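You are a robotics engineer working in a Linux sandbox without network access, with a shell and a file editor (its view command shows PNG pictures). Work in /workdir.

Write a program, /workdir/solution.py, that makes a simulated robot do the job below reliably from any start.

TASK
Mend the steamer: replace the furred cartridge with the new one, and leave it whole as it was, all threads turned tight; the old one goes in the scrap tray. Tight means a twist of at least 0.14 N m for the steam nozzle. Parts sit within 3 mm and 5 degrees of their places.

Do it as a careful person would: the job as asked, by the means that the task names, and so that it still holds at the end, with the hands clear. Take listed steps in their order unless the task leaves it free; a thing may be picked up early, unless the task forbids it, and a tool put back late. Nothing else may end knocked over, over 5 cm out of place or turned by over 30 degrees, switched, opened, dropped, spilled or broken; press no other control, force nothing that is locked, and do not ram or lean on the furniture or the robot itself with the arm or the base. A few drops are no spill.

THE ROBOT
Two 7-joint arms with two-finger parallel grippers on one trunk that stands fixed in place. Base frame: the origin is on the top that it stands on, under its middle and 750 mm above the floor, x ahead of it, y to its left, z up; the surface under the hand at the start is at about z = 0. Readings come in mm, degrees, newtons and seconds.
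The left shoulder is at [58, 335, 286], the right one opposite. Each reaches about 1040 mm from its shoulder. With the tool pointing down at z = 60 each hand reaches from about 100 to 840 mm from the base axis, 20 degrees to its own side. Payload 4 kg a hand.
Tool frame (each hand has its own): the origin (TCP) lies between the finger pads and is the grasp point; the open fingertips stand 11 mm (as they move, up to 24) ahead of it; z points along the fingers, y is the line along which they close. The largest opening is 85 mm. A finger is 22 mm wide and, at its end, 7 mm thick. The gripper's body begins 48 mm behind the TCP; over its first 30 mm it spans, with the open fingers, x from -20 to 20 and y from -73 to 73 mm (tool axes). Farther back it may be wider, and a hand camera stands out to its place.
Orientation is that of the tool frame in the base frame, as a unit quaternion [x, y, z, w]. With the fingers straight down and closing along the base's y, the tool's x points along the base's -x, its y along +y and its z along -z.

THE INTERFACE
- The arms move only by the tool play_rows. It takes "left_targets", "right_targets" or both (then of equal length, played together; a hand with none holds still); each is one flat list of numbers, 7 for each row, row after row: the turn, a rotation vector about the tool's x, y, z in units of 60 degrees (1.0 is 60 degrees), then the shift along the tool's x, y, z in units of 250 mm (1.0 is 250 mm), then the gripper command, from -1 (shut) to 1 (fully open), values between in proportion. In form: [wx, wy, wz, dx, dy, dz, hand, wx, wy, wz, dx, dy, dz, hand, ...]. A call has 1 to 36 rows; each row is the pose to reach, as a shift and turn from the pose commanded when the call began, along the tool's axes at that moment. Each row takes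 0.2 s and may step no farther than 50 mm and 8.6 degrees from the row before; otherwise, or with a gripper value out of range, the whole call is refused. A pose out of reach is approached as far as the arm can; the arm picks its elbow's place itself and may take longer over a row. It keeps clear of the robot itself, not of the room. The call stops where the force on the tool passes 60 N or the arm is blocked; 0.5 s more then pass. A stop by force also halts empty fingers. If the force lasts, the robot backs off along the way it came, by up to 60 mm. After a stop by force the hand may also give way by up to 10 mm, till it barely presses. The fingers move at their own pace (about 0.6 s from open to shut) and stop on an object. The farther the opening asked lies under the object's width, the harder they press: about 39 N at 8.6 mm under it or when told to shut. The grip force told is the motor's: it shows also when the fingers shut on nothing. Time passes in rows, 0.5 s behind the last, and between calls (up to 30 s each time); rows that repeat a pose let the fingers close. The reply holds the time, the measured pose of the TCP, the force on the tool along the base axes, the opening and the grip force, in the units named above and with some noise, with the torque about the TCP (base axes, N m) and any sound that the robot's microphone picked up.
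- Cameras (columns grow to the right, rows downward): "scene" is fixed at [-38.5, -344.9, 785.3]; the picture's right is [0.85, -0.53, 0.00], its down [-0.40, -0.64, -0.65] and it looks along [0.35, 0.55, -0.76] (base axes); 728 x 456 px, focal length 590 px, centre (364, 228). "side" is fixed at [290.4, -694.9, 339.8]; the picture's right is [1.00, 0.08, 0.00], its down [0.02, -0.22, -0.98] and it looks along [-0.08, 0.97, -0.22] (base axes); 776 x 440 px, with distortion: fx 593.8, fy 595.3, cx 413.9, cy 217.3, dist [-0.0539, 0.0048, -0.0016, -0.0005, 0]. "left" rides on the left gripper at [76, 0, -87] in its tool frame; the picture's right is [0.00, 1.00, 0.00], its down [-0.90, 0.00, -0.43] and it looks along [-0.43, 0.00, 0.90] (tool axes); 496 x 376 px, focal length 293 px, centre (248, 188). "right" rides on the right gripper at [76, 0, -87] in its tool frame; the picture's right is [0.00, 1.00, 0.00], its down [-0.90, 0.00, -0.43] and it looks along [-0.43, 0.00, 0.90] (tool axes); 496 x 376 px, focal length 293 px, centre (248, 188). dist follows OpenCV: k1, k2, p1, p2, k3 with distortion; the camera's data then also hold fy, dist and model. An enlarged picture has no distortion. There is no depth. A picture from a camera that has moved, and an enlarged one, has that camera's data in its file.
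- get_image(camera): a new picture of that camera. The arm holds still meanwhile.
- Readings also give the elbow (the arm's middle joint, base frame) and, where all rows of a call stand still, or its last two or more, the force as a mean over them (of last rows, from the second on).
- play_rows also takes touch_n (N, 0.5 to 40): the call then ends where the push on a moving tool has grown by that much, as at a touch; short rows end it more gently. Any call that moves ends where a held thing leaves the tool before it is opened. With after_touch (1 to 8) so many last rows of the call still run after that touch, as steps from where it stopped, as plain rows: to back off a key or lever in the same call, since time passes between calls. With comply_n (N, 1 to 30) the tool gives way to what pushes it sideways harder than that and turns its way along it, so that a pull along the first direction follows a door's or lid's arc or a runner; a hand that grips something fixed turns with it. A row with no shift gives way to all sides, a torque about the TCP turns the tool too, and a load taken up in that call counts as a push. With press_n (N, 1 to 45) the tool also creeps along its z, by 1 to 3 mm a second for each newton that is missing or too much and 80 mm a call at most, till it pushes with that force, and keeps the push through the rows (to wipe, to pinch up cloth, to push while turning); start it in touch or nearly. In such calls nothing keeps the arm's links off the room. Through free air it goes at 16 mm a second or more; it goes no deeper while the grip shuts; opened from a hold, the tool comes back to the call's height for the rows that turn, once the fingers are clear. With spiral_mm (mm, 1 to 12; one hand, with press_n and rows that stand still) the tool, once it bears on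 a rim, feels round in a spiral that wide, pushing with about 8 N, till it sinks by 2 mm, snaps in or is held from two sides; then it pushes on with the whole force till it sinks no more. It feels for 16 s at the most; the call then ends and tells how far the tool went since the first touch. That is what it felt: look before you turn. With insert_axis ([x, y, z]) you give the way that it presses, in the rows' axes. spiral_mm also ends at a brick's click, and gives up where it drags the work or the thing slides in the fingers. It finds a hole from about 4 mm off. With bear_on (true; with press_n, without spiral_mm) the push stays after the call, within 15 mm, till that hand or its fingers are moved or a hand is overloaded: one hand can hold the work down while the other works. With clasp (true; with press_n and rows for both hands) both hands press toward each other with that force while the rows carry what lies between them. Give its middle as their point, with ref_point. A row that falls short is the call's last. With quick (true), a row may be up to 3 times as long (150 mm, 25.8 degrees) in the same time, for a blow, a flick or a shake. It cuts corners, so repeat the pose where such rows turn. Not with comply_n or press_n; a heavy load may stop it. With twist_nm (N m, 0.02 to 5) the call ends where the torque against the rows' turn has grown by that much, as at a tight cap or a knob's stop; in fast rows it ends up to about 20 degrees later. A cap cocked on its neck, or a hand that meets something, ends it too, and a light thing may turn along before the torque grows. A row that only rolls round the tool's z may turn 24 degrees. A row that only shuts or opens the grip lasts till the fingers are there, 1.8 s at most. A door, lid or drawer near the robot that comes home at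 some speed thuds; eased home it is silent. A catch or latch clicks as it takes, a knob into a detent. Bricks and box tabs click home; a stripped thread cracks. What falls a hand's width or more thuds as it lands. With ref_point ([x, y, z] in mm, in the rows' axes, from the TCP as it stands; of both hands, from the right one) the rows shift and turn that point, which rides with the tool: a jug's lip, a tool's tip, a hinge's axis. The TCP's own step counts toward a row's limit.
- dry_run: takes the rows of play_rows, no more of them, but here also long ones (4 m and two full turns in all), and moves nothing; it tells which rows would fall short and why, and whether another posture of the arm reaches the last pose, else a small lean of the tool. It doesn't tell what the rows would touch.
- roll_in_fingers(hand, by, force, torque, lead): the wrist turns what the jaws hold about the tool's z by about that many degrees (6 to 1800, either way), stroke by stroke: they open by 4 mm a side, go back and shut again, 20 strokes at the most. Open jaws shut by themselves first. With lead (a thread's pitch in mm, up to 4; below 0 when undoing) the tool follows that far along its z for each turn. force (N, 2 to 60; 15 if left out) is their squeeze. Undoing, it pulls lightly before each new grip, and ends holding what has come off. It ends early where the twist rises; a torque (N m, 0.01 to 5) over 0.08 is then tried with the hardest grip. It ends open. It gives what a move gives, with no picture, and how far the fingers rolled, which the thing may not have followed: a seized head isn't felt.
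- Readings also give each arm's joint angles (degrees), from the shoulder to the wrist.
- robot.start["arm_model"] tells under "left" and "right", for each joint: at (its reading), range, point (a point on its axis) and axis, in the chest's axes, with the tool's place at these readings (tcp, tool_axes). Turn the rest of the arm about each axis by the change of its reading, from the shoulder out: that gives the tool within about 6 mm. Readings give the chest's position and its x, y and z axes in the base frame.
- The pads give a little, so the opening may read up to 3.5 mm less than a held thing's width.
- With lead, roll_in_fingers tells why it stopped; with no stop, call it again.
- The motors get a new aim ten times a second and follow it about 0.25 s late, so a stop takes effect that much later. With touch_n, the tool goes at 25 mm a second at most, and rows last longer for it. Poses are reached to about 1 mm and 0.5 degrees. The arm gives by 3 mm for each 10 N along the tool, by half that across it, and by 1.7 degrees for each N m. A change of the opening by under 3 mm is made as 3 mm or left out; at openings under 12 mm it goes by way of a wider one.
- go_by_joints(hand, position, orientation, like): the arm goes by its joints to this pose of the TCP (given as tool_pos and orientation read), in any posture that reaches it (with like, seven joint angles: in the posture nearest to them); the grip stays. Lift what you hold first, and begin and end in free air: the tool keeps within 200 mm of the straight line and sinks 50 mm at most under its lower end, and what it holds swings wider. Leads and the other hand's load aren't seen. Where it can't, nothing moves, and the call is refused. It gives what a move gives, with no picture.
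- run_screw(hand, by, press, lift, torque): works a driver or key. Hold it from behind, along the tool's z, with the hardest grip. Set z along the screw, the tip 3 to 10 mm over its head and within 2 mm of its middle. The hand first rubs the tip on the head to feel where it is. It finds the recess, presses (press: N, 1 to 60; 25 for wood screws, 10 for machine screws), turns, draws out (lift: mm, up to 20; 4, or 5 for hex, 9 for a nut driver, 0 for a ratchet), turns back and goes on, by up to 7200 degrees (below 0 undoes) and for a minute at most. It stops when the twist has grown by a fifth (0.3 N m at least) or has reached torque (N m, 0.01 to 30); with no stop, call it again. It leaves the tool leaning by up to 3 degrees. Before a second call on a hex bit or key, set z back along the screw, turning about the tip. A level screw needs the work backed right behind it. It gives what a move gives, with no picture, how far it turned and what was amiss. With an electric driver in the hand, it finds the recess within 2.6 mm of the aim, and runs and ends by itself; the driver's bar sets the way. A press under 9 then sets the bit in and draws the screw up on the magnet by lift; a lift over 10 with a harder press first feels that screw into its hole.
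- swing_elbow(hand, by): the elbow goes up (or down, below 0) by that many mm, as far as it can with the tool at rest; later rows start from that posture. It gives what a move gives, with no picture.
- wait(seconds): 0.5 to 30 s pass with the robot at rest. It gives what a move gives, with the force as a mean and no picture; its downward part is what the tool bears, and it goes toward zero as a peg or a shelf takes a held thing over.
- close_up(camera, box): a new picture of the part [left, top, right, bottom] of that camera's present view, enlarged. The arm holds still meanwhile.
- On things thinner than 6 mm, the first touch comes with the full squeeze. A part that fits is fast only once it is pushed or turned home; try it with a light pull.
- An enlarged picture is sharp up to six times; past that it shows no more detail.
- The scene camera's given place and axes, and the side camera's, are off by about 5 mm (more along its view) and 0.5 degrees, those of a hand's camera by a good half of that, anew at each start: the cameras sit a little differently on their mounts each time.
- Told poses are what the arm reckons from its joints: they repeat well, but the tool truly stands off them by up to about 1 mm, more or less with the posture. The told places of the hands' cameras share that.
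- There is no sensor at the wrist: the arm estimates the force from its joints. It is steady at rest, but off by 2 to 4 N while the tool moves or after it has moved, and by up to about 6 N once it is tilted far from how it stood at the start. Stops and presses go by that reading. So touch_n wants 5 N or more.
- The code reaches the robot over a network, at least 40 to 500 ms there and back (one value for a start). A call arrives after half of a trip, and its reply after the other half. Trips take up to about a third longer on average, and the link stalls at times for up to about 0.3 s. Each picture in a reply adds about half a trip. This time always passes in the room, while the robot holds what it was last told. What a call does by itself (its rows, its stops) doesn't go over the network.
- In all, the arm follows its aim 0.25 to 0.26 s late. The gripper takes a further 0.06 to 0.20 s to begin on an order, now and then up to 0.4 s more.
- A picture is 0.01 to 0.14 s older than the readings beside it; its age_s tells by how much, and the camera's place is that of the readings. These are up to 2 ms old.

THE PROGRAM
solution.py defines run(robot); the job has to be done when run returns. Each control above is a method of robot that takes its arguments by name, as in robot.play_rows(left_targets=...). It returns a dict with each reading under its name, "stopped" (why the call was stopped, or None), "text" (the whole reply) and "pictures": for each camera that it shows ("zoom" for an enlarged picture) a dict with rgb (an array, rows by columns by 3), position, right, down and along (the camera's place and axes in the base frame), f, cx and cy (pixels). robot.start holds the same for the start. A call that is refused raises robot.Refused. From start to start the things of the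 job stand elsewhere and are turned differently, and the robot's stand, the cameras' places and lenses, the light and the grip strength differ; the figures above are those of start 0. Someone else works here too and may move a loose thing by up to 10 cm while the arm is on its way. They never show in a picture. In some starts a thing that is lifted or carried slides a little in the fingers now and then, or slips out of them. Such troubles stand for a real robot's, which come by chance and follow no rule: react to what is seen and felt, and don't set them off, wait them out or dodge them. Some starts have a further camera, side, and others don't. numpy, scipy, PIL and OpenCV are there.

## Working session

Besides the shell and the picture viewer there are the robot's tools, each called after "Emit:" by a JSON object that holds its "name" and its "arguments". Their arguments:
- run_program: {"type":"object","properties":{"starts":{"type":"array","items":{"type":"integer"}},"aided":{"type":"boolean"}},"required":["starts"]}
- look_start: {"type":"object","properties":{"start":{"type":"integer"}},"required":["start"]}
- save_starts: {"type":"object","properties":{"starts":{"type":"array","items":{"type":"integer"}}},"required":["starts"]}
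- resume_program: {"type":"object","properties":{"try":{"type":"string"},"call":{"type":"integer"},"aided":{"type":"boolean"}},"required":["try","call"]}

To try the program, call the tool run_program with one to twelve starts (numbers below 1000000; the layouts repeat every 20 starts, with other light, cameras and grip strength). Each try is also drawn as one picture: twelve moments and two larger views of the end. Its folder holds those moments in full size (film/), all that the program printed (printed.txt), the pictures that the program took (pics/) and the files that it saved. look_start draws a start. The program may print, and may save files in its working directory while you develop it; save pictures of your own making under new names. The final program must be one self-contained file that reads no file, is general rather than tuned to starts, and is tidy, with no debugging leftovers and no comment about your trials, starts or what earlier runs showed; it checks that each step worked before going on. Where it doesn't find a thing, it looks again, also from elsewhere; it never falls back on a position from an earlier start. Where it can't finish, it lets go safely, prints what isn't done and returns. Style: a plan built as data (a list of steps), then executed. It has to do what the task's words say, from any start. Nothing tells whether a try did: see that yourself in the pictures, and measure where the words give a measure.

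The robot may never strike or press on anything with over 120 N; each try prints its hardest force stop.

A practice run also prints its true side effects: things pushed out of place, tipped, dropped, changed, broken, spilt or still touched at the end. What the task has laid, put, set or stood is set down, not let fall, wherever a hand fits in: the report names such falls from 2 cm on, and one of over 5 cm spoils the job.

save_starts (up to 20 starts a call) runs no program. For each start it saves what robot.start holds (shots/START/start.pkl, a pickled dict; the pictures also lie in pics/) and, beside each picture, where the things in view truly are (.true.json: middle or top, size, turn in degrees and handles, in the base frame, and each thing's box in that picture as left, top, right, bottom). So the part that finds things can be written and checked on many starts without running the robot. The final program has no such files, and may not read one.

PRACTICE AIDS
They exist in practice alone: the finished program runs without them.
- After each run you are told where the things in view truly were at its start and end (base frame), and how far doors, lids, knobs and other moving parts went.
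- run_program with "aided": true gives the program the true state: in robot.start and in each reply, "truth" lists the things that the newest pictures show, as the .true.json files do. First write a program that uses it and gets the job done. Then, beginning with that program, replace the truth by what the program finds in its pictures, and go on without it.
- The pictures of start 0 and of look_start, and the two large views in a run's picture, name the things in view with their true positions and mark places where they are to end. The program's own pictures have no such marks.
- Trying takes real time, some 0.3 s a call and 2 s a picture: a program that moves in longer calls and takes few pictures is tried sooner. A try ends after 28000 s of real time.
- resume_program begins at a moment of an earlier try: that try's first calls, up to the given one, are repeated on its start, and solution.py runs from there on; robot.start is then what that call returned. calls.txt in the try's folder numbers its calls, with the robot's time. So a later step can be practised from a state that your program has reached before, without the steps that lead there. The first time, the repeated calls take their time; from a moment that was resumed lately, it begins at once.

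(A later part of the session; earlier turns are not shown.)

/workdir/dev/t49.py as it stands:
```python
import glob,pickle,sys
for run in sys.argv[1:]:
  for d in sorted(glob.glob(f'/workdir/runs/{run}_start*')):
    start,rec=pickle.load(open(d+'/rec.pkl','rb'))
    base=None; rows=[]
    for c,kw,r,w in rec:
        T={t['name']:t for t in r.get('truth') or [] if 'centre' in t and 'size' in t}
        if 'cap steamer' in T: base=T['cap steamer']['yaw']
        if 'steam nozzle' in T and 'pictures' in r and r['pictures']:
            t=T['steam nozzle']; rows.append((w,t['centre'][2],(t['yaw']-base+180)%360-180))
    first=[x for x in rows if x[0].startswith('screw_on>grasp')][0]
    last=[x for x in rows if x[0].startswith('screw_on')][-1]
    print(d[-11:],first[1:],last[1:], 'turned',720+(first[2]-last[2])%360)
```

Emit:
{"name": "run_program", "arguments": {"starts": [60,61,62,63,64,65,66,67,68,69], "aided": true}}

```text
start 60: the program ran to its end; ended at 557 s after 318 calls; force stops 0; side effects: none; picture: runs/033_start60/film.png
truly, at the start (base frame, mm): cap steamer middle [276.0, -85.0, 36.0], turned -104.0 degrees; new cartridge middle [242.0, 186.0, 43.0], turned -163.0 degrees; steam dome middle [276.0, -85.0, 105.0], turned -104.0 degrees; scrap tray top [364.0, 285.0, 4.0], turned -85.0 degrees; cap steamer leaflet middle [553.0, 41.0, 133.0], turned -94.0 degrees; scrap tray middle [364.0, 285.0, 15.0], turned -85.0 degrees; cartridge board middle [204.0, 167.0, 12.0], turned -118.0 degrees
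truly, at the end (base frame, mm): cap steamer middle [276.0, -86.0, 36.0], turned -104.0 degrees; new cartridge middle [277.0, -85.0, 62.0], turned 167.0 degrees; steam dome middle [276.0, -86.0, 105.0], turned -104.0 degrees; furred cartridge middle [365.0, 285.0, 39.0], turned -89.0 degrees; scrap tray top [364.0, 285.0, 4.0], turned -85.0 degrees; box lid middle [263.0, 508.0, 100.0], turned -88.0 degrees; lid of the empty box middle [495.0, -665.0, 100.0], turned -92.0 degrees; baseball cap middle [294.0, 505.0, 74.0], its own corners [[165.0, 584.0, 38.0], [165.0, 441.0, 27.0], [373.0, 430.0, 60.0], [370.0, 566.0, 82.0]], 71% lying open; storage box middle [263.0, 508.0, 50.0], turned -88.0 degrees; lint roller roll middle [222.0, -607.0, 26.0], turned to 0.0 degrees (shut 0.0, open 360.0); baseball cap middle [272.0, 514.0, 49.0], its own corners [[123.0, 580.0, 15.0], [133.0, 430.0, 13.0], [343.0, 438.0, 15.0], [400.0, 607.0, 62.0]], 68% lying open; lint roller middle [215.0, -658.0, 26.0], turned 82.0 degrees; baseball cap middle [269.0, 514.0, 46.0], its own corners [[133.0, 586.0, 6.0], [139.0, 432.0, 6.0], [347.0, 453.0, 14.0], [348.0, 589.0, 16.0]], 70% lying open; empty storage box middle [495.0, -665.0, 50.0], turned -92.0 degrees; sponge middle [390.0, -485.0, 16.0]; cap brush middle [209.0, -428.0, 16.0], turned -62.0 degrees
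truly, parts that move: lint roller roll turns from 0 (shut) to 360 (open) degrees: 0 at the start, 0 to 0 on the way, 0 at the end
put the old cartridge in the scrap tray: the old cartridge has slipped out of the fingers
The steamer is mended.

start 61: the program ran to its end; ended at 569 s after 334 calls; force stops 0; side effects: none; picture: runs/033_start61/film.png
truly, at the start (base frame, mm): cap steamer middle [196.0, -19.0, 36.0], turned -120.0 degrees; new cartridge middle [116.0, 237.0, 17.0], turned -85.0 degrees; steam dome middle [196.0, -19.0, 105.0], turned -120.0 degrees; scrap tray top [315.0, 299.0, 4.0], turned -94.0 degrees; box lid middle [263.0, 508.0, 100.0], turned -88.0 degrees; cap steamer leaflet middle [558.0, 91.0, 133.0], turned -90.0 degrees; scrap tray middle [315.0, 299.0, 15.0], turned -94.0 degrees; baseball cap middle [294.0, 505.0, 74.0], its own corners [[165.0, 584.0, 38.0], [165.0, 441.0, 27.0], [373.0, 430.0, 60.0], [370.0, 566.0, 82.0]], 71% lying open; storage box middle [263.0, 508.0, 50.0], turned -88.0 degrees; baseball cap middle [272.0, 514.0, 49.0], its own corners [[123.0, 580.0, 15.0], [133.0, 430.0, 13.0], [343.0, 438.0, 15.0], [400.0, 607.0, 62.0]], 68% lying open; cartridge board middle [225.0, 176.0, 12.0], turned -83.0 degrees; spray bottle trigger middle [587.0, -451.0, 225.0], turned to -0.0 degrees (shut 0.0, open 20.0)
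truly, at the end (base frame, mm): cap steamer middle [196.0, -19.0, 36.0], turned -120.0 degrees; new cartridge middle [197.0, -19.0, 62.0], turned -2.0 degrees; steam dome middle [196.0, -19.0, 105.0], turned -120.0 degrees; furred cartridge middle [316.0, 301.0, 39.0], turned -120.0 degrees; scrap tray top [315.0, 299.0, 4.0], turned -94.0 degrees; box lid middle [263.0, 508.0, 100.0], turned -88.0 degrees; lid of the empty box middle [495.0, -665.0, 100.0], turned -92.0 degrees; baseball cap middle [294.0, 505.0, 74.0], its own corners [[165.0, 584.0, 38.0], [165.0, 441.0, 27.0], [373.0, 430.0, 60.0], [370.0, 566.0, 82.0]], 71% lying open; spray bottle trigger middle [587.0, -451.0, 225.0], turned to -0.0 degrees (shut 0.0, open 20.0); storage box middle [263.0, 508.0, 50.0], turned -88.0 degrees; lint roller roll middle [222.0, -607.0, 26.0], turned to 0.0 degrees (shut 0.0, open 360.0); baseball cap middle [272.0, 514.0, 49.0], its own corners [[123.0, 580.0, 15.0], [133.0, 430.0, 13.0], [343.0, 438.0, 15.0], [400.0, 607.0, 62.0]], 68% lying open; lint roller middle [215.0, -658.0, 26.0], turned 82.0 degrees; empty storage box middle [495.0, -665.0, 50.0], turned -92.0 degrees; sponge middle [390.0, -485.0, 16.0]; cap brush middle [209.0, -428.0, 16.0], turned -62.0 degrees
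truly, parts that move: spray bottle trigger turns from 0 (shut) to 20 (open) degrees: -0 at the start, -0 to -0 on the way, -0 at the end; lint roller roll turns from 0 (shut) to 360 (open) degrees: 0 at the start, 0 to 0 on the way, 0 at the end
The steamer is mended.

start 62: the program ran to its end; ended at 590 s after 346 calls; force stops 0; side effects: none; picture: runs/033_start62/film.png
truly, at the start (base frame, mm): cap steamer middle [261.0, -8.0, 36.0], turned -38.0 degrees; new cartridge middle [243.0, 222.0, 43.0], turned -104.0 degrees; steam dome middle [261.0, -8.0, 105.0], turned -38.0 degrees; scrap tray top [360.0, 241.0, 4.0], turned -88.0 degrees; cap steamer leaflet middle [562.0, 100.0, 133.0], turned -87.0 degrees; scrap tray middle [360.0, 241.0, 15.0], turned -88.0 degrees; box lid middle [263.0, 508.0, 100.0], turned -88.0 degrees; baseball cap middle [294.0, 505.0, 74.0], its own corners [[165.0, 584.0, 38.0], [165.0, 441.0, 27.0], [373.0, 430.0, 60.0], [370.0, 566.0, 82.0]], 71% lying open; storage box middle [263.0, 508.0, 50.0], turned -88.0 degrees; cartridge board middle [243.0, 222.0, 12.0], turned -104.0 degrees; baseball cap middle [272.0, 514.0, 49.0], its own corners [[123.0, 580.0, 15.0], [133.0, 430.0, 13.0], [343.0, 438.0, 15.0], [400.0, 607.0, 62.0]], 68% lying open; spray bottle trigger middle [587.0, -451.0, 225.0], turned to -0.0 degrees (shut 0.0, open 20.0)
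truly, at the end (base frame, mm): cap steamer middle [261.0, -8.0, 36.0], turned -38.0 degrees; new cartridge middle [262.0, -8.0, 62.0], turned 42.0 degrees; steam dome middle [261.0, -8.0, 105.0], turned -35.0 degrees; furred cartridge middle [361.0, 241.0, 39.0], turned -36.0 degrees; scrap tray top [360.0, 241.0, 4.0], turned -88.0 degrees; box lid middle [263.0, 508.0, 100.0], turned -88.0 degrees; lid of the empty box middle [495.0, -665.0, 100.0], turned -92.0 degrees; baseball cap middle [294.0, 505.0, 74.0], its own corners [[165.0, 584.0, 38.0], [165.0, 441.0, 27.0], [373.0, 430.0, 60.0], [370.0, 566.0, 82.0]], 71% lying open; spray bottle trigger middle [587.0, -451.0, 225.0], turned to -0.0 degrees (shut 0.0, open 20.0); storage box middle [263.0, 508.0, 50.0], turned -88.0 degrees; lint roller roll middle [222.0, -607.0, 26.0], turned to 0.0 degrees (shut 0.0, open 360.0); baseball cap middle [272.0, 514.0, 49.0], its own corners [[123.0, 580.0, 15.0], [133.0, 430.0, 13.0], [343.0, 438.0, 15.0], [400.0, 607.0, 62.0]], 68% lying open; lint roller middle [215.0, -658.0, 26.0], turned 82.0 degrees; empty storage box middle [495.0, -665.0, 50.0], turned -92.0 degrees; sponge middle [390.0, -485.0, 16.0]; cap brush middle [209.0, -428.0, 16.0], turned -62.0 degrees
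truly, parts that move: spray bottle trigger turns from 0 (shut) to 20 (open) degrees: -0 at the start, -0 to -0 on the way, -0 at the end; lint roller roll turns from 0 (shut) to 360 (open) degrees: 0 at the start, 0 to 0 on the way, 0 at the end
push the new cartridge home: the new cartridge has slipped out of the fingers
press the dome on: the dome has slipped out of the fingers
The steamer is mended.

start 63: the program ran to its end; ended at 617 s after 329 calls; force stops 0; side effects: none; picture: runs/033_start63/film.png
truly, at the start (base frame, mm): cap steamer middle [257.0, -61.0, 36.0], turned -94.0 degrees; new cartridge middle [294.0, 150.0, 17.0], turned 85.0 degrees; steam dome middle [257.0, -61.0, 105.0], turned -94.0 degrees; scrap tray top [367.0, 302.0, 4.0], turned -78.0 degrees; scrap tray middle [367.0, 302.0, 15.0], turned -78.0 degrees; cap steamer leaflet middle [567.0, 41.0, 133.0], turned -93.0 degrees; box lid middle [263.0, 508.0, 100.0], turned -88.0 degrees; baseball cap middle [294.0, 505.0, 74.0], its own corners [[165.0, 584.0, 38.0], [165.0, 441.0, 27.0], [373.0, 430.0, 60.0], [370.0, 566.0, 82.0]], 71% lying open; storage box middle [263.0, 508.0, 50.0], turned -88.0 degrees; cartridge board middle [197.0, 181.0, 12.0], turned -97.0 degrees; baseball cap middle [272.0, 514.0, 49.0], its own corners [[123.0, 580.0, 15.0], [133.0, 430.0, 13.0], [343.0, 438.0, 15.0], [400.0, 607.0, 62.0]], 68% lying open; spray bottle trigger middle [587.0, -451.0, 225.0], turned to -0.0 degrees (shut 0.0, open 20.0)
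truly, at the end (base frame, mm): cap steamer middle [257.0, -60.0, 36.0], turned -96.0 degrees; new cartridge middle [257.0, -61.0, 62.0], turned 53.0 degrees; steam dome middle [257.0, -60.0, 105.0], turned -94.0 degrees; furred cartridge middle [367.0, 302.0, 39.0], turned -38.0 degrees; scrap tray top [367.0, 302.0, 4.0], turned -78.0 degrees; box lid middle [263.0, 508.0, 100.0], turned -88.0 degrees; lid of the empty box middle [495.0, -665.0, 100.0], turned -92.0 degrees; baseball cap middle [294.0, 505.0, 74.0], its own corners [[165.0, 584.0, 38.0], [165.0, 441.0, 27.0], [373.0, 430.0, 60.0], [370.0, 566.0, 82.0]], 71% lying open; spray bottle trigger middle [587.0, -451.0, 225.0], turned to -0.0 degrees (shut 0.0, open 20.0); storage box middle [263.0, 508.0, 50.0], turned -88.0 degrees; lint roller roll middle [222.0, -607.0, 26.0], turned to 0.0 degrees (shut 0.0, open 360.0); baseball cap middle [272.0, 514.0, 49.0], its own corners [[123.0, 580.0, 15.0], [133.0, 430.0, 13.0], [343.0, 438.0, 15.0], [400.0, 607.0, 62.0]], 68% lying open; lint roller middle [215.0, -658.0, 26.0], turned 82.0 degrees; empty storage box middle [495.0, -665.0, 50.0], turned -92.0 degrees; sponge middle [390.0, -485.0, 16.0]; cap brush middle [209.0, -428.0, 16.0], turned -62.0 degrees
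truly, parts that move: spray bottle trigger turns from 0 (shut) to 20 (open) degrees: -0 at the start, -0 to -0 on the way, -0 at the end; lint roller roll turns from 0 (shut) to 360 (open) degrees: 0 at the start, 0 to 0 on the way, 0 at the end
The steamer is mended.

start 64: the program ran to its end; ended at 483 s after 301 calls; force stops 0; side effects: none; picture: runs/033_start64/film.png
truly, at the start (base frame, mm): cap steamer middle [313.0, -14.0, 36.0], turned -54.0 degrees; new cartridge middle [256.0, 245.0, 43.0], turned 20.0 degrees; steam dome middle [313.0, -14.0, 105.0], turned -54.0 degrees; scrap tray top [368.0, 268.0, 4.0], turned -85.0 degrees; cap steamer leaflet middle [569.0, 14.0, 133.0], turned -88.0 degrees; scrap tray middle [368.0, 268.0, 15.0], turned -85.0 degrees; box lid middle [263.0, 508.0, 100.0], turned -88.0 degrees; cartridge board middle [224.0, 216.0, 12.0], turned -93.0 degrees; baseball cap middle [294.0, 505.0, 74.0], its own corners [[165.0, 584.0, 38.0], [165.0, 441.0, 27.0], [373.0, 430.0, 60.0], [370.0, 566.0, 82.0]], 71% lying open; spray bottle trigger middle [587.0, -451.0, 225.0], turned to -0.0 degrees (shut 0.0, open 20.0); storage box middle [263.0, 508.0, 50.0], turned -88.0 degrees; baseball cap middle [272.0, 514.0, 49.0], its own corners [[123.0, 580.0, 15.0], [133.0, 430.0, 13.0], [343.0, 438.0, 15.0], [400.0, 607.0, 62.0]], 68% lying open; spray bottle middle [600.0, -485.0, 135.0], turned -70.0 degrees
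truly, at the end (base frame, mm): cap steamer middle [313.0, -14.0, 36.0], turned -54.0 degrees; new cartridge middle [314.0, -13.0, 62.0], turned 0.0 degrees; steam dome middle [313.0, -14.0, 105.0], turned -54.0 degrees; furred cartridge middle [370.0, 268.0, 39.0], turned -43.0 degrees; scrap tray top [368.0, 268.0, 4.0], turned -85.0 degrees; box lid middle [263.0, 508.0, 100.0], turned -88.0 degrees; lid of the empty box middle [495.0, -665.0, 100.0], turned -92.0 degrees; baseball cap middle [294.0, 505.0, 74.0], its own corners [[165.0, 584.0, 38.0], [165.0, 441.0, 27.0], [373.0, 430.0, 60.0], [370.0, 566.0, 82.0]], 71% lying open; spray bottle trigger middle [587.0, -451.0, 225.0], turned to -0.0 degrees (shut 0.0, open 20.0); storage box middle [263.0, 508.0, 50.0], turned -88.0 degrees; lint roller roll middle [222.0, -607.0, 26.0], turned to 0.0 degrees (shut 0.0, open 360.0); baseball cap middle [272.0, 514.0, 49.0], its own corners [[123.0, 580.0, 15.0], [133.0, 430.0, 13.0], [343.0, 438.0, 15.0], [400.0, 607.0, 62.0]], 68% lying open; lint roller middle [215.0, -658.0, 26.0], turned 82.0 degrees; empty storage box middle [495.0, -665.0, 50.0], turned -92.0 degrees; sponge middle [390.0, -485.0, 16.0]; cap brush middle [209.0, -428.0, 16.0], turned -62.0 degrees
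truly, parts that move: spray bottle trigger turns from 0 (shut) to 20 (open) degrees: -0 at the start, -0 to -0 on the way, -0 at the end; lint roller roll turns from 0 (shut) to 360 (open) degrees: 0 at the start, 0 to 0 on the way, 0 at the end
The steamer is mended.

start 65: the program ran to its end; ended at 515 s after 320 calls; force stops 0; side effects: none; picture: runs/033_start65/film.png
truly, at the start (base frame, mm): cap steamer middle [275.0, -15.0, 36.0], turned -49.0 degrees; new cartridge middle [226.0, 261.0, 43.0], turned -95.0 degrees; steam dome middle [275.0, -15.0, 105.0], turned -49.0 degrees; scrap tray top [356.0, 299.0, 4.0], turned -73.0 degrees; cap steamer leaflet middle [542.0, 64.0, 133.0], turned -90.0 degrees; spray bottle trigger middle [587.0, -401.0, 225.0], turned to -0.0 degrees (shut 0.0, open 20.0); scrap tray middle [356.0, 299.0, 15.0], turned -73.0 degrees; cartridge board middle [189.0, 237.0, 12.0], turned -100.0 degrees; box lid middle [263.0, 558.0, 100.0], turned -88.0 degrees; baseball cap middle [294.0, 555.0, 74.0], its own corners [[165.0, 634.0, 38.0], [165.0, 491.0, 27.0], [373.0, 480.0, 60.0], [370.0, 616.0, 82.0]], 71% lying open; spray bottle middle [600.0, -435.0, 135.0], turned -70.0 degrees; storage box middle [263.0, 558.0, 50.0], turned -88.0 degrees
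truly, at the end (base frame, mm): cap steamer middle [275.0, -15.0, 36.0], turned -49.0 degrees; new cartridge middle [276.0, -14.0, 62.0], turned -113.0 degrees; steam dome middle [275.0, -15.0, 105.0], turned -49.0 degrees; furred cartridge middle [357.0, 297.0, 39.0], turned -41.0 degrees; scrap tray top [356.0, 299.0, 4.0], turned -73.0 degrees; box lid middle [263.0, 558.0, 100.0], turned -88.0 degrees; lid of the empty box middle [495.0, -615.0, 100.0], turned -92.0 degrees; baseball cap middle [294.0, 555.0, 74.0], its own corners [[165.0, 634.0, 38.0], [165.0, 491.0, 27.0], [373.0, 480.0, 60.0], [370.0, 616.0, 82.0]], 71% lying open; storage box middle [263.0, 558.0, 50.0], turned -88.0 degrees; baseball cap middle [272.0, 564.0, 49.0], its own corners [[123.0, 630.0, 15.0], [133.0, 480.0, 13.0], [343.0, 488.0, 15.0], [400.0, 657.0, 62.0]], 68% lying open; baseball cap middle [269.0, 564.0, 46.0], its own corners [[133.0, 636.0, 6.0], [139.0, 482.0, 6.0], [347.0, 503.0, 14.0], [348.0, 639.0, 16.0]], 70% lying open; spray bottle trigger middle [587.0, -401.0, 225.0], turned to -0.0 degrees (shut 0.0, open 20.0); lint roller middle [215.0, -608.0, 26.0], turned 82.0 degrees; lint roller roll middle [222.0, -557.0, 26.0], turned to 0.0 degrees (shut 0.0, open 360.0); empty storage box middle [495.0, -615.0, 50.0], turned -92.0 degrees; sponge middle [390.0, -435.0, 16.0]
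truly, parts that move: spray bottle trigger turns from 0 (shut) to 20 (open) degrees: -0 at the start, -0 to -0 on the way, -0 at the end; lint roller roll turns from 0 (shut) to 360 (open) degrees: 0 at the start, 0 to 0 on the way, 0 at the end
unscrew the nozzle: the nozzle is not between the fingers
The steamer is mended.

start 66: the program ran to its end; ended at 586 s after 330 calls; force stops 0; side effects: none; picture: runs/033_start66/film.png
truly, at the start (base frame, mm): cap steamer middle [226.0, 10.0, 36.0], turned -102.0 degrees; new cartridge middle [252.0, 169.0, 17.0], turned -124.0 degrees; steam dome middle [226.0, 10.0, 105.0], turned -102.0 degrees; scrap tray top [358.0, 285.0, 4.0], turned -73.0 degrees; cap steamer leaflet middle [570.0, -23.0, 133.0], turned -94.0 degrees; box lid middle [263.0, 508.0, 100.0], turned -88.0 degrees; scrap tray middle [358.0, 285.0, 15.0], turned -73.0 degrees; baseball cap middle [294.0, 505.0, 74.0], its own corners [[165.0, 584.0, 38.0], [165.0, 441.0, 27.0], [373.0, 430.0, 60.0], [370.0, 566.0, 82.0]], 71% lying open; storage box middle [263.0, 508.0, 50.0], turned -88.0 degrees; cartridge board middle [180.0, 228.0, 12.0], turned -124.0 degrees; baseball cap middle [272.0, 514.0, 49.0], its own corners [[123.0, 580.0, 15.0], [133.0, 430.0, 13.0], [343.0, 438.0, 15.0], [400.0, 607.0, 62.0]], 68% lying open; baseball cap middle [269.0, 514.0, 46.0], its own corners [[133.0, 586.0, 6.0], [139.0, 432.0, 6.0], [347.0, 453.0, 14.0], [348.0, 589.0, 16.0]], 70% lying open
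truly, at the end (base frame, mm): cap steamer middle [227.0, 10.0, 36.0], turned -102.0 degrees; new cartridge middle [227.0, 9.0, 63.0], turned 176.0 degrees; steam dome middle [227.0, 10.0, 105.0], turned -103.0 degrees; furred cartridge middle [359.0, 284.0, 39.0], turned -103.0 degrees; scrap tray top [358.0, 285.0, 4.0], turned -73.0 degrees; box lid middle [263.0, 508.0, 100.0], turned -88.0 degrees; lid of the empty box middle [495.0, -665.0, 100.0], turned -92.0 degrees; baseball cap middle [294.0, 505.0, 74.0], its own corners [[165.0, 584.0, 38.0], [165.0, 441.0, 27.0], [373.0, 430.0, 60.0], [370.0, 566.0, 82.0]], 71% lying open; spray bottle trigger middle [587.0, -451.0, 225.0], turned to -0.0 degrees (shut 0.0, open 20.0); storage box middle [263.0, 508.0, 50.0], turned -88.0 degrees; lint roller roll middle [222.0, -607.0, 26.0], turned to 0.0 degrees (shut 0.0, open 360.0); baseball cap middle [272.0, 514.0, 49.0], its own corners [[123.0, 580.0, 15.0], [133.0, 430.0, 13.0], [343.0, 438.0, 15.0], [400.0, 607.0, 62.0]], 68% lying open; lint roller middle [215.0, -658.0, 26.0], turned 82.0 degrees; baseball cap middle [269.0, 514.0, 46.0], its own corners [[133.0, 586.0, 6.0], [139.0, 432.0, 6.0], [347.0, 453.0, 14.0], [348.0, 589.0, 16.0]], 70% lying open; empty storage box middle [495.0, -665.0, 50.0], turned -92.0 degrees; sponge middle [390.0, -485.0, 16.0]
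truly, parts that move: spray bottle trigger turns from 0 (shut) to 20 (open) degrees: -0 at the start, -0 to -0 on the way, -0 at the end; lint roller roll turns from 0 (shut) to 360 (open) degrees: 0 at the start, 0 to 0 on the way, 0 at the end
The steamer is mended.

start 67: the program ran to its end; ended at 579 s after 313 calls; force stops 0; side effects: none; picture: runs/033_start67/film.png
truly, at the start (base frame, mm): cap steamer middle [295.0, -56.0, 36.0], turned -73.0 degrees; new cartridge middle [192.0, 238.0, 43.0], turned 153.0 degrees; steam dome middle [295.0, -56.0, 105.0], turned -73.0 degrees; scrap tray top [377.0, 274.0, 4.0], turned -96.0 degrees; cap steamer leaflet middle [558.0, -30.0, 133.0], turned -96.0 degrees; scrap tray middle [377.0, 274.0, 15.0], turned -96.0 degrees; spray bottle trigger middle [587.0, -451.0, 225.0], turned to -0.0 degrees (shut 0.0, open 20.0); box lid middle [263.0, 508.0, 100.0], turned -88.0 degrees; cartridge board middle [231.0, 222.0, 12.0], turned -64.0 degrees; baseball cap middle [294.0, 505.0, 74.0], its own corners [[165.0, 584.0, 38.0], [165.0, 441.0, 27.0], [373.0, 430.0, 60.0], [370.0, 566.0, 82.0]], 71% lying open; storage box middle [263.0, 508.0, 50.0], turned -88.0 degrees
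truly, at the end (base frame, mm): cap steamer middle [295.0, -56.0, 36.0], turned -73.0 degrees; new cartridge middle [295.0, -55.0, 62.0], turned 128.0 degrees; steam dome middle [295.0, -56.0, 105.0], turned -70.0 degrees; furred cartridge middle [376.0, 273.0, 39.0], turned -61.0 degrees; scrap tray top [377.0, 274.0, 4.0], turned -96.0 degrees; box lid middle [263.0, 508.0, 100.0], turned -88.0 degrees; lid of the empty box middle [495.0, -665.0, 100.0], turned -92.0 degrees; baseball cap middle [294.0, 505.0, 74.0], its own corners [[165.0, 584.0, 38.0], [165.0, 441.0, 27.0], [373.0, 430.0, 60.0], [370.0, 566.0, 82.0]], 71% lying open; spray bottle trigger middle [587.0, -451.0, 225.0], turned to -0.0 degrees (shut 0.0, open 20.0); storage box middle [263.0, 508.0, 50.0], turned -88.0 degrees; lint roller roll middle [222.0, -607.0, 26.0], turned to 0.0 degrees (shut 0.0, open 360.0); baseball cap middle [272.0, 514.0, 49.0], its own corners [[123.0, 580.0, 15.0], [133.0, 430.0, 13.0], [343.0, 438.0, 15.0], [400.0, 607.0, 62.0]], 68% lying open; lint roller middle [215.0, -658.0, 26.0], turned 82.0 degrees; baseball cap middle [269.0, 514.0, 46.0], its own corners [[133.0, 586.0, 6.0], [139.0, 432.0, 6.0], [347.0, 453.0, 14.0], [348.0, 589.0, 16.0]], 70% lying open; empty storage box middle [495.0, -665.0, 50.0], turned -92.0 degrees; sponge middle [390.0, -485.0, 16.0]
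truly, parts that move: spray bottle trigger turns from 0 (shut) to 20 (open) degrees: -0 at the start, -0 to -0 on the way, -0 at the end; lint roller roll turns from 0 (shut) to 360 (open) degrees: 0 at the start, 0 to 0 on the way, 0 at the end
The steamer is mended.

start 68: the program ran to its end; ended at 533 s after 330 calls; force stops 0; side effects: none; picture: runs/033_start68/film.png
truly, at the start (base frame, mm): cap steamer middle [248.0, -69.0, 36.0], turned -127.0 degrees; new cartridge middle [299.0, 211.0, 33.0], turned -58.0 degrees; steam dome middle [248.0, -69.0, 105.0], turned -127.0 degrees; scrap tray top [370.0, 256.0, 4.0], turned -85.0 degrees; cap steamer leaflet middle [542.0, 85.0, 133.0], turned -91.0 degrees; scrap tray middle [370.0, 256.0, 15.0], turned -85.0 degrees; spray bottle middle [600.0, -485.0, 135.0], turned -70.0 degrees; sponge middle [390.0, -485.0, 16.0]; cartridge board middle [225.0, 198.0, 12.0], turned -92.0 degrees; box lid middle [263.0, 508.0, 100.0], turned -88.0 degrees; baseball cap middle [294.0, 505.0, 74.0], its own corners [[165.0, 584.0, 38.0], [165.0, 441.0, 27.0], [373.0, 430.0, 60.0], [370.0, 566.0, 82.0]], 71% lying open; cap brush middle [209.0, -428.0, 16.0], turned -62.0 degrees; storage box middle [263.0, 508.0, 50.0], turned -88.0 degrees
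truly, at the end (base frame, mm): cap steamer middle [248.0, -69.0, 36.0], turned -127.0 degrees; new cartridge middle [248.0, -70.0, 62.0], turned -116.0 degrees; steam dome middle [248.0, -69.0, 105.0], turned -127.0 degrees; furred cartridge middle [371.0, 257.0, 39.0], turned -123.0 degrees; scrap tray top [370.0, 256.0, 4.0], turned -85.0 degrees; box lid middle [263.0, 508.0, 100.0], turned -88.0 degrees; lid of the empty box middle [495.0, -665.0, 100.0], turned -92.0 degrees; baseball cap middle [294.0, 505.0, 74.0], its own corners [[165.0, 584.0, 38.0], [165.0, 441.0, 27.0], [373.0, 430.0, 60.0], [370.0, 566.0, 82.0]], 71% lying open; storage box middle [263.0, 508.0, 50.0], turned -88.0 degrees; lint roller roll middle [222.0, -607.0, 26.0], turned to 0.0 degrees (shut 0.0, open 360.0); baseball cap middle [272.0, 514.0, 49.0], its own corners [[123.0, 580.0, 15.0], [133.0, 430.0, 13.0], [343.0, 438.0, 15.0], [400.0, 607.0, 62.0]], 68% lying open; lint roller middle [215.0, -658.0, 26.0], turned 82.0 degrees; empty storage box middle [495.0, -665.0, 50.0], turned -92.0 degrees; sponge middle [390.0, -485.0, 16.0]; cap brush middle [209.0, -428.0, 16.0], turned -62.0 degrees; spray bottle middle [600.0, -485.0, 135.0], turned -70.0 degrees
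truly, parts that move: lint roller roll turns from 0 (shut) to 360 (open) degrees: 0 at the start, 0 to 0 on the way, 0 at the end
The steamer is mended.

start 69: the program ran to its end; ended at 536 s after 317 calls; force stops 0; side effects: none; picture: runs/033_start69/film.png
truly, at the start (base frame, mm): cap steamer middle [230.0, 21.0, 36.0], turned -131.0 degrees; new cartridge middle [184.0, 339.0, 43.0], turned 114.0 degrees; steam dome middle [230.0, 21.0, 105.0], turned -131.0 degrees; scrap tray top [356.0, 359.0, 4.0], turned -84.0 degrees; box lid middle [263.0, 608.0, 100.0], turned -88.0 degrees; baseball cap middle [294.0, 605.0, 74.0], its own corners [[165.0, 684.0, 38.0], [165.0, 541.0, 27.0], [373.0, 530.0, 60.0], [370.0, 666.0, 82.0]], 71% lying open; storage box middle [263.0, 608.0, 50.0], turned -88.0 degrees; cap steamer leaflet middle [571.0, 150.0, 133.0], turned -86.0 degrees; baseball cap middle [272.0, 614.0, 49.0], its own corners [[123.0, 680.0, 15.0], [133.0, 530.0, 13.0], [343.0, 538.0, 15.0], [400.0, 707.0, 62.0]], 68% lying open; scrap tray middle [356.0, 359.0, 15.0], turned -84.0 degrees
truly, at the end (base frame, mm): cap steamer middle [230.0, 21.0, 36.0], turned -132.0 degrees; new cartridge middle [230.0, 21.0, 62.0], turned 144.0 degrees; steam dome middle [230.0, 21.0, 105.0], turned -131.0 degrees; furred cartridge middle [358.0, 358.0, 39.0], turned -66.0 degrees; scrap tray top [356.0, 359.0, 4.0], turned -84.0 degrees; box lid middle [263.0, 608.0, 100.0], turned -88.0 degrees; baseball cap middle [294.0, 605.0, 74.0], its own corners [[165.0, 684.0, 38.0], [165.0, 541.0, 27.0], [373.0, 530.0, 60.0], [370.0, 666.0, 82.0]], 71% lying open; lid of the empty box middle [495.0, -565.0, 100.0], turned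 -92.0 degrees; storage box middle [263.0, 608.0, 50.0], turned -88.0 degrees; baseball cap middle [272.0, 614.0, 49.0], its own corners [[123.0, 680.0, 15.0], [133.0, 530.0, 13.0], [343.0, 538.0, 15.0], [400.0, 707.0, 62.0]], 68% lying open; lint roller middle [215.0, -558.0, 26.0], turned 82.0 degrees; empty storage box middle [495.0, -565.0, 50.0], turned -92.0 degrees; lint roller roll middle [222.0, -507.0, 26.0], turned to 0.0 degrees (shut 0.0, open 360.0); sponge middle [390.0, -385.0, 16.0]
truly, parts that move: lint roller roll turns from 0 (shut) to 360 (open) degrees: 0 at the start, 0 to 0 on the way, 0 at the end
The steamer is mended.
```

```bash
cd /workdir/dev; python3 t49.py 033 2>&1 | tail -12 | cut -c1-200; grep -n -B12 -A8 "TROUBLE" ../runs/033_start65/log.txt | cut -c1-230
```

```text
033_start60 (93.0, -25.0) (86.0, 154.0) turned 901.0
033_start61 (93.0, -52.0) (86.0, 127.0) turned 901.0
033_start62 (93.0, -46.0) (86.0, 133.0) turned 901.0
033_start63 (93.0, -46.0) (86.0, 133.0) turned 901.0
033_start64 (93.0, -45.0) (86.0, 134.0) turned 901.0
033_start65 (93.0, -39.0) (86.0, 140.0) turned 901.0
033_start66 (93.0, -48.0) (86.0, 131.0) turned 901.0
033_start67 (93.0, -32.0) (86.0, 147.0) turned 901.0
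033_start68 (93.0, -59.0) (86.0, 107.0) turned 914.0
033_start69 (93.0, -25.0) (86.0, 154.0) turned 901.0
108-  dry unscrew>grasp>line_up>visit>choose>reaches every row is in reach
109-#77 unscrew>grasp>line_up>visit>travel r t=123.8 p=[276.1 -13.6 165.7] e=[ 0.18 -0.02  0.7 ] y=-124 l=[0.1  0.05] F=[ 1.5  0.4 -0.9] Tz=-0.01 w=48.0 q7=-14  
110-#78 pic unscrew>grasp>line_up>visit>sight
111-   SIGHT nozzle True 5 0.76 0.76 [275.68 -13.93  85.5 ] tilt=0.0 TRUE c=[275.0, -15.0, 86.0] tilt=0 yaw=-49.0
112-  dry unscrew>grasp>line_up>choose>reaches every row is in reach
113-#80 unscrew>grasp>line_up>travel r t=127.6 p=[275.9 -13.8 163.8] e=[ 0.22  0.13 -0.2 ] y=148 l=[-0.08  0.14] F=[1.3 1.6 0.2] Tz=-0.05 w=77.2 q7=-91  
114-#81 pic unscrew>grasp>line_up>sight
115-   SIGHT nozzle True 1 0.92 0.92 [275.45 -13.74  85.5 ] tilt=0.0 TRUE c=[275.0, -15.0, 86.0] tilt=0 yaw=-49.0
116-#82 unscrew>grasp r t=128.7 p=[276.5 -13.7 164.3] e=[1.05 0.04 0.3 ] y=148 l=[0.03 0.11] F=[ 1.4  1.8 -0.2] Tz=-0.05 w=77.2 q7=-91  
117-#83 unscrew>grasp>feel r t=132.1 p=[275.7 -13.3  93.9] e=[ 0.25  0.44 -0.1 ] y=148 l=[-0.08  0.14] F=[1.3 0.8 1.1] Tz=0.11 w=77.2 q7=-94 {'touch_n': 10.0} 
118-#84 pic unscrew>grasp>sight
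119-   SIGHT nozzle False 5 0.47 0.48 TRUE c=[275.0, -15.0, 86.0] tilt=0 yaw=-49.0
120:!!!!! TROUBLE the nozzle is not between the fingers
121-===== draw back
122-#85 recover r t=134.0 p=[276.4 -13.5 144.5] e=[0.88 0.14 0.52] y=148 l=[0.03 0.11] F=[ 0.4  0.6 -0.4] Tz=0.14 w=77.2 q7=-92  
123-===== unscrew the nozzle
124-  dry unscrew>grasp>line_up>choose>reaches every row is in reach
125-#87 unscrew>grasp>line_up>travel>rise r t=135.1 p=[276.3 -13.7 149. ] e=[ 0.63 -0.08 -0.01] y=148 l=[0.03 0.11] F=[ 0.2 -0.2  0.5] Tz=0.11 w=77.2 q7=-92  
126-#88 unscrew>grasp>line_up>travel r t=136.5 p=[276.4 -13.6 164.1] e=[0.95 0.14 0.1 ] y=178 l=[0.   0.11] F=[ 0.1 -0.4  0. ] Tz=0.04 w=77.2 q7=-65  
127-#89 pic unscrew>grasp>line_up>sight
128-   SIGHT nozzle True 1 0.86 0.86 [275.72 -13.82  85.5 ] tilt=0.0 TRUE c=[275.0, -15.0, 86.0] tilt=0 yaw=-49.0
```

```bash
cd /workdir/dev; cat t49.py; grep -h -A1 "pic unscrew>grasp>sight\|pic screw_on>grasp>sight" ../runs/0{29,30,33}_*/log.txt | grep SIGHT | awk '{printf "%s ", $6}'; echo; grep -n "screw_on" ../runs/033_start68/log.txt | cut -c1-210 | awk 'NR<26' ; grep -c heard ../runs/033_start68/log.txt; grep heard ../runs/033_start68/log.txt | cut -c1-300
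```

```text
import glob,pickle,sys
for run in sys.argv[1:]:
  for d in sorted(glob.glob(f'/workdir/runs/{run}_start*')):
    start,rec=pickle.load(open(d+'/rec.pkl','rb'))
    base=None; rows=[]
    for c,kw,r,w in rec:
        T={t['name']:t for t in r.get('truth') or [] if 'centre' in t and 'size' in t}
        if 'cap steamer' in T: base=T['cap steamer']['yaw']
        if 'steam nozzle' in T and 'pictures' in r and r['pictures']:
            t=T['steam nozzle']; rows.append((w,t['centre'][2],(t['yaw']-base+180)%360-180))
    first=[x for x in rows if x[0].startswith('screw_on>grasp')][0]
    last=[x for x in rows if x[0].startswith('screw_on')][-1]
    print(d[-11:],first[1:],last[1:], 'turned',720+(first[2]-last[2])%360)
0.98 0.87 0.99 0.87 0.93 0.9 1.0 0.9 0.96 0.86 0.98 0.86 0.98 0.9 0.98 0.83 0.96 0.83 0.95 0.89 0.98 0.86 0.98 0.87 0.96 0.86 0.96 0.86 1.0 0.89 0.98 0.87 0.94 0.82 0.98 0.85 0.88 0.82 0.99 0.87 0.99 0.88 0.97 0.87 0.94 0.86 0.97 0.82 0.92 0.81 0.48 0.68 0.59 0.99 0.87 0.82 0.86 0.99 0.82 0.94 0.82 
256:  dry screw_on>put_on>over_steamer>pick_up>grasp>line_up>visit>choose>reaches every row is in reach
257:#205 screw_on>put_on>over_steamer>pick_up>grasp>line_up>visit>travel l t=338.8 p=[371.2  60.3 165.9] e=[ 0.94 -0.23  0.9 ] y=139 l=[0.19 0.17] F=[-1.   1.1 -1.2] Tz=0.02 w=56.0 q7=-2  
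258:#206 pic screw_on>put_on>over_steamer>pick_up>grasp>line_up>visit>sight
260:  dry screw_on>put_on>over_steamer>pick_up>grasp>line_up>choose>reaches every row is in reach
261:#208 screw_on>put_on>over_steamer>pick_up>grasp>line_up>travel l t=340.9 p=[370.1  59.  147.7] e=[-0.59 -0.46 -0.33] y=139 l=[0.3  0.13] F=[-0.4  1.   0.1] Tz=-0.03 w=76.8 q7=-3  
262:#209 screw_on>put_on>over_steamer>pick_up>grasp>line_up>travel>feel l t=343.4 p=[370.2  59.1 105.3] e=[-0.49 -0.36 -0.34] y=139 l=[0.3  0.13] F=[-0.6  0.7  0. ] Tz=-0.11 w=76.8 q7=-3 {'touch_n': 10.0} 
263:#210 pic screw_on>put_on>over_steamer>pick_up>grasp>line_up>sight
265:#211 screw_on>put_on>over_steamer>pick_up>grasp l t=344.5 p=[370.1  58.9 105.5] e=[-0.6  -0.02  0.41] y=139 l=[ 0.03 -0.25] F=[-0.3 -0.8 -0.4] Tz=0.01 w=76.8 q7=-4  
266:#212 screw_on>put_on>over_steamer>pick_up>grasp>feel l t=347.9 p=[370.8  58.7  35.1] e=[ 0.1  -0.22  0.01] y=139 l=[ 0.07 -0.15] F=[-2.2 -0.1 -0.5] Tz=0.11 w=76.8 q7=-4 {'touch_n': 10.0} 
267:#213 pic screw_on>put_on>over_steamer>pick_up>grasp>sight
269:#214 screw_on>put_on>over_steamer>pick_up>grasp>shut_on>grip l t=349.8 p=[370.4  58.2  35.4] e=[-0.33 -0.66  0.3 ] y=139 l=[-0.19 -0.17] F=[-1.  -0.3 -0.8] Tz=0.16 w=54.8 q7=-4  
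270:#215 screw_on>put_on>over_steamer>pick_up>lift l t=352.0 p=[370.3  58.6  51.6] e=[-0.43 -0.26  0.5 ] y=139 l=[-0.3  -0.13] F=[-1.   0.4 -2.2] Tz=-0.2 w=54.8 q7=-4  
271:#216 screw_on>put_on>over_steamer>pick_up>lift l t=354.8 p=[370.6  58.5  94.9] e=[-0.13 -0.36 -0.2 ] y=139 l=[-0.3  -0.13] F=[-0.1  0.4 -2.8] Tz=-0.15 w=54.8 q7=-4  
272:#217 screw_on>put_on>over_steamer>pick_up>lift>rise l t=356.6 p=[370.5  58.8 159.8] e=[-0.21 -0.    0.56] y=139 l=[-0.15 -0.07] F=[-0.8 -0.4 -2. ] Tz=-0.05 w=54.8 q7=-3  
273:  dry screw_on>put_on>over_steamer>measure_steamer>visit>choose>reaches every row is in reach
274:#219 screw_on>put_on>over_steamer>measure_steamer>visit>travel l t=358.7 p=[226.7 -29.2 164.5] e=[-0.88  0.05 -0.5 ] y=115 l=[ 0. -0.] F=[-0.1  2.5  0.1] Tz=0.06 w=54.4 q7=-7  
275:#220 pic screw_on>put_on>over_steamer>measure_steamer>visit>sight
277:#221 pic screw_on>put_on>over_steamer>measure_hold
279:#222 screw_on>put_on>lower_onto>travel l t=360.1 p=[247.9 -69.7 159.4] e=[0.35 0.3  0.05] y=115 l=[-0.73 -0.08] F=[-0.3  0.1 -2.9] Tz=0.0 w=54.4 q7=-7  
280:#223 screw_on>put_on>lower_onto>travel>feel l t=361.5 p=[247.5 -70.  142.2] e=[-0.05  0.   -0.3 ] y=115 l=[-0.73 -0.08] F=[-1.  -1.9 -1.7] Tz=0.0 w=54.4 q7=-8 {'touch_n': 10.0} 
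281:#224 screw_on>put_on>lower_onto>feel l t=366.2 p=[248.2 -70.1 105.5] e=[ 0.65 -0.1  11.  ] y=115 l=[-0.95 -0.21] F=[ 0.4 -0.6 -2.1] Tz=-0.05 w=54.4 q7=-8 {'touch_n': 10.0} ["stopped in row 20 (left hand): t
282:#225 screw_on>put_on>lower_onto>feel l t=368.3 p=[247.6 -70.4 103.5] e=[-0.19 -0.36  4.99] y=115 l=[-0.73 -0.08] F=[ 0.7 -0.6  0.1] Tz=0.08 w=54.4 q7=-8 {'touch_n': 10.0} ["stopped in row 7 (left hand): the
283:#226 screw_on>put_on>release>let_go>grip l t=369.5 p=[246.9 -70.1 103.7] e=[-0.7  0.3  0.2] y=115 l=[-0.73 -0.08] F=[ 1.1  0.2 -2.6] Tz=-0.03 w=76.4 q7=-8  
284:#227 screw_on>put_on>release l t=371.3 p=[247.2 -69.1 173.9] e=[-0.3   0.41  0.41] y=115 l=[-0.79 -0.18] F=[-0.2 -1.  -0.7] Tz=-0.36 w=76.4 q7=-6  
285:#228 pic screw_on>put_on
2
#64 set_aside>pick_up>lift r t=96.7 p=[248.1 -69.6 177.8] e=[ 0.16 -0.15 -0.2 ] y=-126 l=[-0.05  0.1 ] F=[ 0.3  1.1 -5.3] Tz=0.01 w=26.4 q7=-20  ['heard: pop']
#320 press_on>put_on>bear l t=511.2 p=[247.7 -69.1 162. ] e=[-0.5 -0.9 -1.9] y=119 l=[-0.47 -0.12] F=[-4.9  1.6 22.6] Tz=0.06 w=26.4 q7=26 {'press_n': 25} ['heard: snap']
```

```bash
cd /workdir/dev; grep -n "screw_on" ../runs/033_start68/log.txt | awk 'NR>=26' | sed 's/screw_on>//; s/ e=\[[^]]*\]//; s/ l=\[[^]]*\]//' | cut -c1-150 | awk '{ if ($0 ~ /tighten/) { match($0,/Tz=[-0-9.]*/); printf "%s ", substr($0,RSTART+3,RLENGTH-3) } else print }'; cat lg.sh; ls ../runs/033_start65/pics | sed -n 14,22p
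```

```text
286:  dry grasp>line_up>choose>reaches every row is in reach
287:#230 grasp>line_up>travel l t=374.7 p=[246.2 -69.6 170.7] y=-157 F=[ 1.1 -0.5 -1.7] Tz=0.04 w=76.4 q7=-84  
288:#231 pic grasp>line_up>sight
290:#232 grasp l t=375.7 p=[245.9 -70.4 171.3] y=-157 F=[ 0.9  0.5 -1.3] Tz=-0.12 w=76.4 q7=-84  
291:#233 grasp>feel l t=379.1 p=[245.9 -69.8 101.2] y=-157 F=[-1.7  0.6 -0.7] Tz=0.06 w=76.4 q7=-83 {'touch_n': 10.0} 
292:#234 pic grasp>sight
294:#235 grasp l t=380.1 p=[247.3 -69.6 101.8] y=-157 F=[-0.4 -1.4 -1.6] Tz=-0.01 w=76.4 q7=-83  
295:#236 grasp>shut_on>grip l t=381.8 p=[247.3 -69.6 101.7] y=-157 F=[-0.1 -0.2 -2. ] Tz=0.04 w=54.4 q7=-83  
296:#238 run_down>wind>roll l t=387.4 p=[247.5 -69.7 100.2] y=27 F=[ 3.1 -2.5  0.4] Tz=0.1 w=54.4 q7=58 {'twist_nm': 0.5} 
297:#239 run_down>grip_anew>let_go>grip l t=388.4 p=[246.7 -69.6 100.2] y=27 F=[ 0.  -0.9 -0.1] Tz=0.0 w=76.8 q7=58  
298:#240 run_down>grip_anew>roll l t=391.2 p=[246.6 -70.1 100. ] y=-157 F=[-1.3  0.4 -0.3] Tz=-0.07 w=76.4 q7=-45  
299:#241 run_down>grip_anew>shut_on>grip l t=393.0 p=[246.7 -69.8  99.8] y=-157 F=[-1.4 -0.1  0. ] Tz=-0.04 w=54.8 q7=-45  
300:#243 run_down>wind>roll l t=398.6 p=[248.4 -69.6  98.2] y=27 F=[ 2.3  0.8 -1.2] Tz=0.01 w=54.8 q7=99 {'twist_nm': 0.5} 
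301:#244 run_down>grip_anew>let_go>grip l t=399.8 p=[246.7 -69.8  98.7] y=27 F=[-0.4  0.8 -0.6] Tz=0.17 w=76.8 q7=98  
302:#245 run_down>grip_anew>roll l t=403.0 p=[247.4 -69.5  98.8] y=-157 F=[-1.2 -0.7 -1.1] Tz=-0.02 w=76.8 q7=-39  
303:#246 run_down>grip_anew>shut_on>grip l t=404.8 p=[247.7 -69.3  98.5] y=-157 F=[-1.4 -0.1 -0.4] Tz=-0.04 w=54.8 q7=-39  
304:#248 run_down>wind>roll l t=410.4 p=[247.8 -69.8  96.9] y=27 F=[ 2.1  0.  -0.1] Tz=0.09 w=54.8 q7=106 {'twist_nm': 0.5} 
305:#249 run_down>grip_anew>let_go>grip l t=411.4 p=[247.7 -69.7  96.8] y=27 F=[ 0.3 -0.4 -0.1] Tz=0.09 w=76.8 q7=106  
306:#250 run_down>grip_anew>roll l t=414.7 p=[247.7 -69.7  97. ] y=-157 F=[-1.3 -0.8  0.1] Tz=-0.03 w=76.8 q7=-39  
307:#251 run_down>grip_anew>shut_on>grip l t=416.4 p=[248.3 -69.3  96.9] y=-157 F=[-0.4 -0.3 -0.1] Tz=0.04 w=54.8 q7=-39  
308:#253 run_down>wind>roll l t=422.1 p=[247.  -70.   95.4] y=27 F=[-2.  -3.8 -1.9] Tz=0.09 w=54.8 q7=106 {'twist_nm': 0.5} 
309:#254 run_down>grip_anew>let_go>grip l t=423.1 p=[247.6 -68.9  95.5] y=27 F=[-0.4  0.  -1.5] Tz=0.12 w=76.8 q7=106  
310:#255 run_down>grip_anew>roll l t=426.4 p=[247.1 -69.8  95.4] y=-157 F=[-0.7  0.5 -1.3] Tz=0.2 w=76.8 q7=-39  
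311:#256 run_down>grip_anew>shut_on>grip l t=428.1 p=[247.8 -69.5  95.5] y=-157 F=[-1.9  0.4 -0.2] Tz=0.11 w=54.4 q7=-39  
312:#258 run_down>wind>roll l t=433.8 p=[247.6 -69.8  94.3] y=27 F=[-0.6 -2.2 -1.2] Tz=0.17 w=54.4 q7=107 {'twist_nm': 0.5} 
313:#259 run_down>grip_anew>let_go>grip l t=434.8 p=[247.6 -69.8  94.4] y=27 F=[-0.9 -1.6 -0.5] Tz=0.13 w=76.4 q7=107  
314:#260 run_down>grip_anew>roll l t=438.1 p=[248.1 -69.3  93.9] y=-157 F=[-0.2  0.8 -2.1] Tz=-0.03 w=76.4 q7=-39  
315:#261 run_down>grip_anew>shut_on>grip l t=440.1 p=[248.1 -69.3  94.2] y=-157 F=[-0.8  0.7 -2. ] Tz=-0.01 w=54.0 q7=-39  
0.01 -0.09 0.0 -0.02 0.13 -0.05 0.07 0.09 0.04 -0.01 -0.09 0.02 0.0 0.11 0.23 0.08 0.2 0.22 0.33 0.36 0.27 0.25 0.19 0.07 0.1 0.11 0.2 0.26 0.19 0.3 0.29 0.25 0.24 0.3 350:#296 let_go>grip l t=475.9 p=[248.2 -69.6  93.9] y=169 F=[-0.2 -0.7 -0.2] Tz=0.05 w=76.0 q7=-10  
351:#297 screw_on l t=477.5 p=[248.2 -69.6 164.3] y=169 F=[0.  0.4 0.6] Tz=-0.09 w=76.0 q7=-15  
352:#298 pic screw_on
#!/bin/bash
# lg.sh RUN [from [to [width]]]: the log without routine moves
f=/workdir/runs/$1/log.txt
awk -v a=${2:-0} -v b=${3:-99999} '/^#[0-9]/{n=substr($1,2)+0} n>=a&&n<=b' $f | grep -v "^  dry.*every row\| pic " | sed -e "s/the commanded pose[^']*//; s/the force on the tool changed by as much as was asked/TOUCH/; s/stopped in row \([0-9]*\) ([a-z]* hand)/row\1/; s/  */ /g; s/[a-z_>]*>\([a-z_]*>[a-z_]*\) /\1 /" | cut -c1-${4:-230}
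011_zoom.png
012_zoom.json
012_zoom.png
013_zoom.json
013_zoom.png
017_left.json
017_left.png
018_zoom.json
018_zoom.png
```

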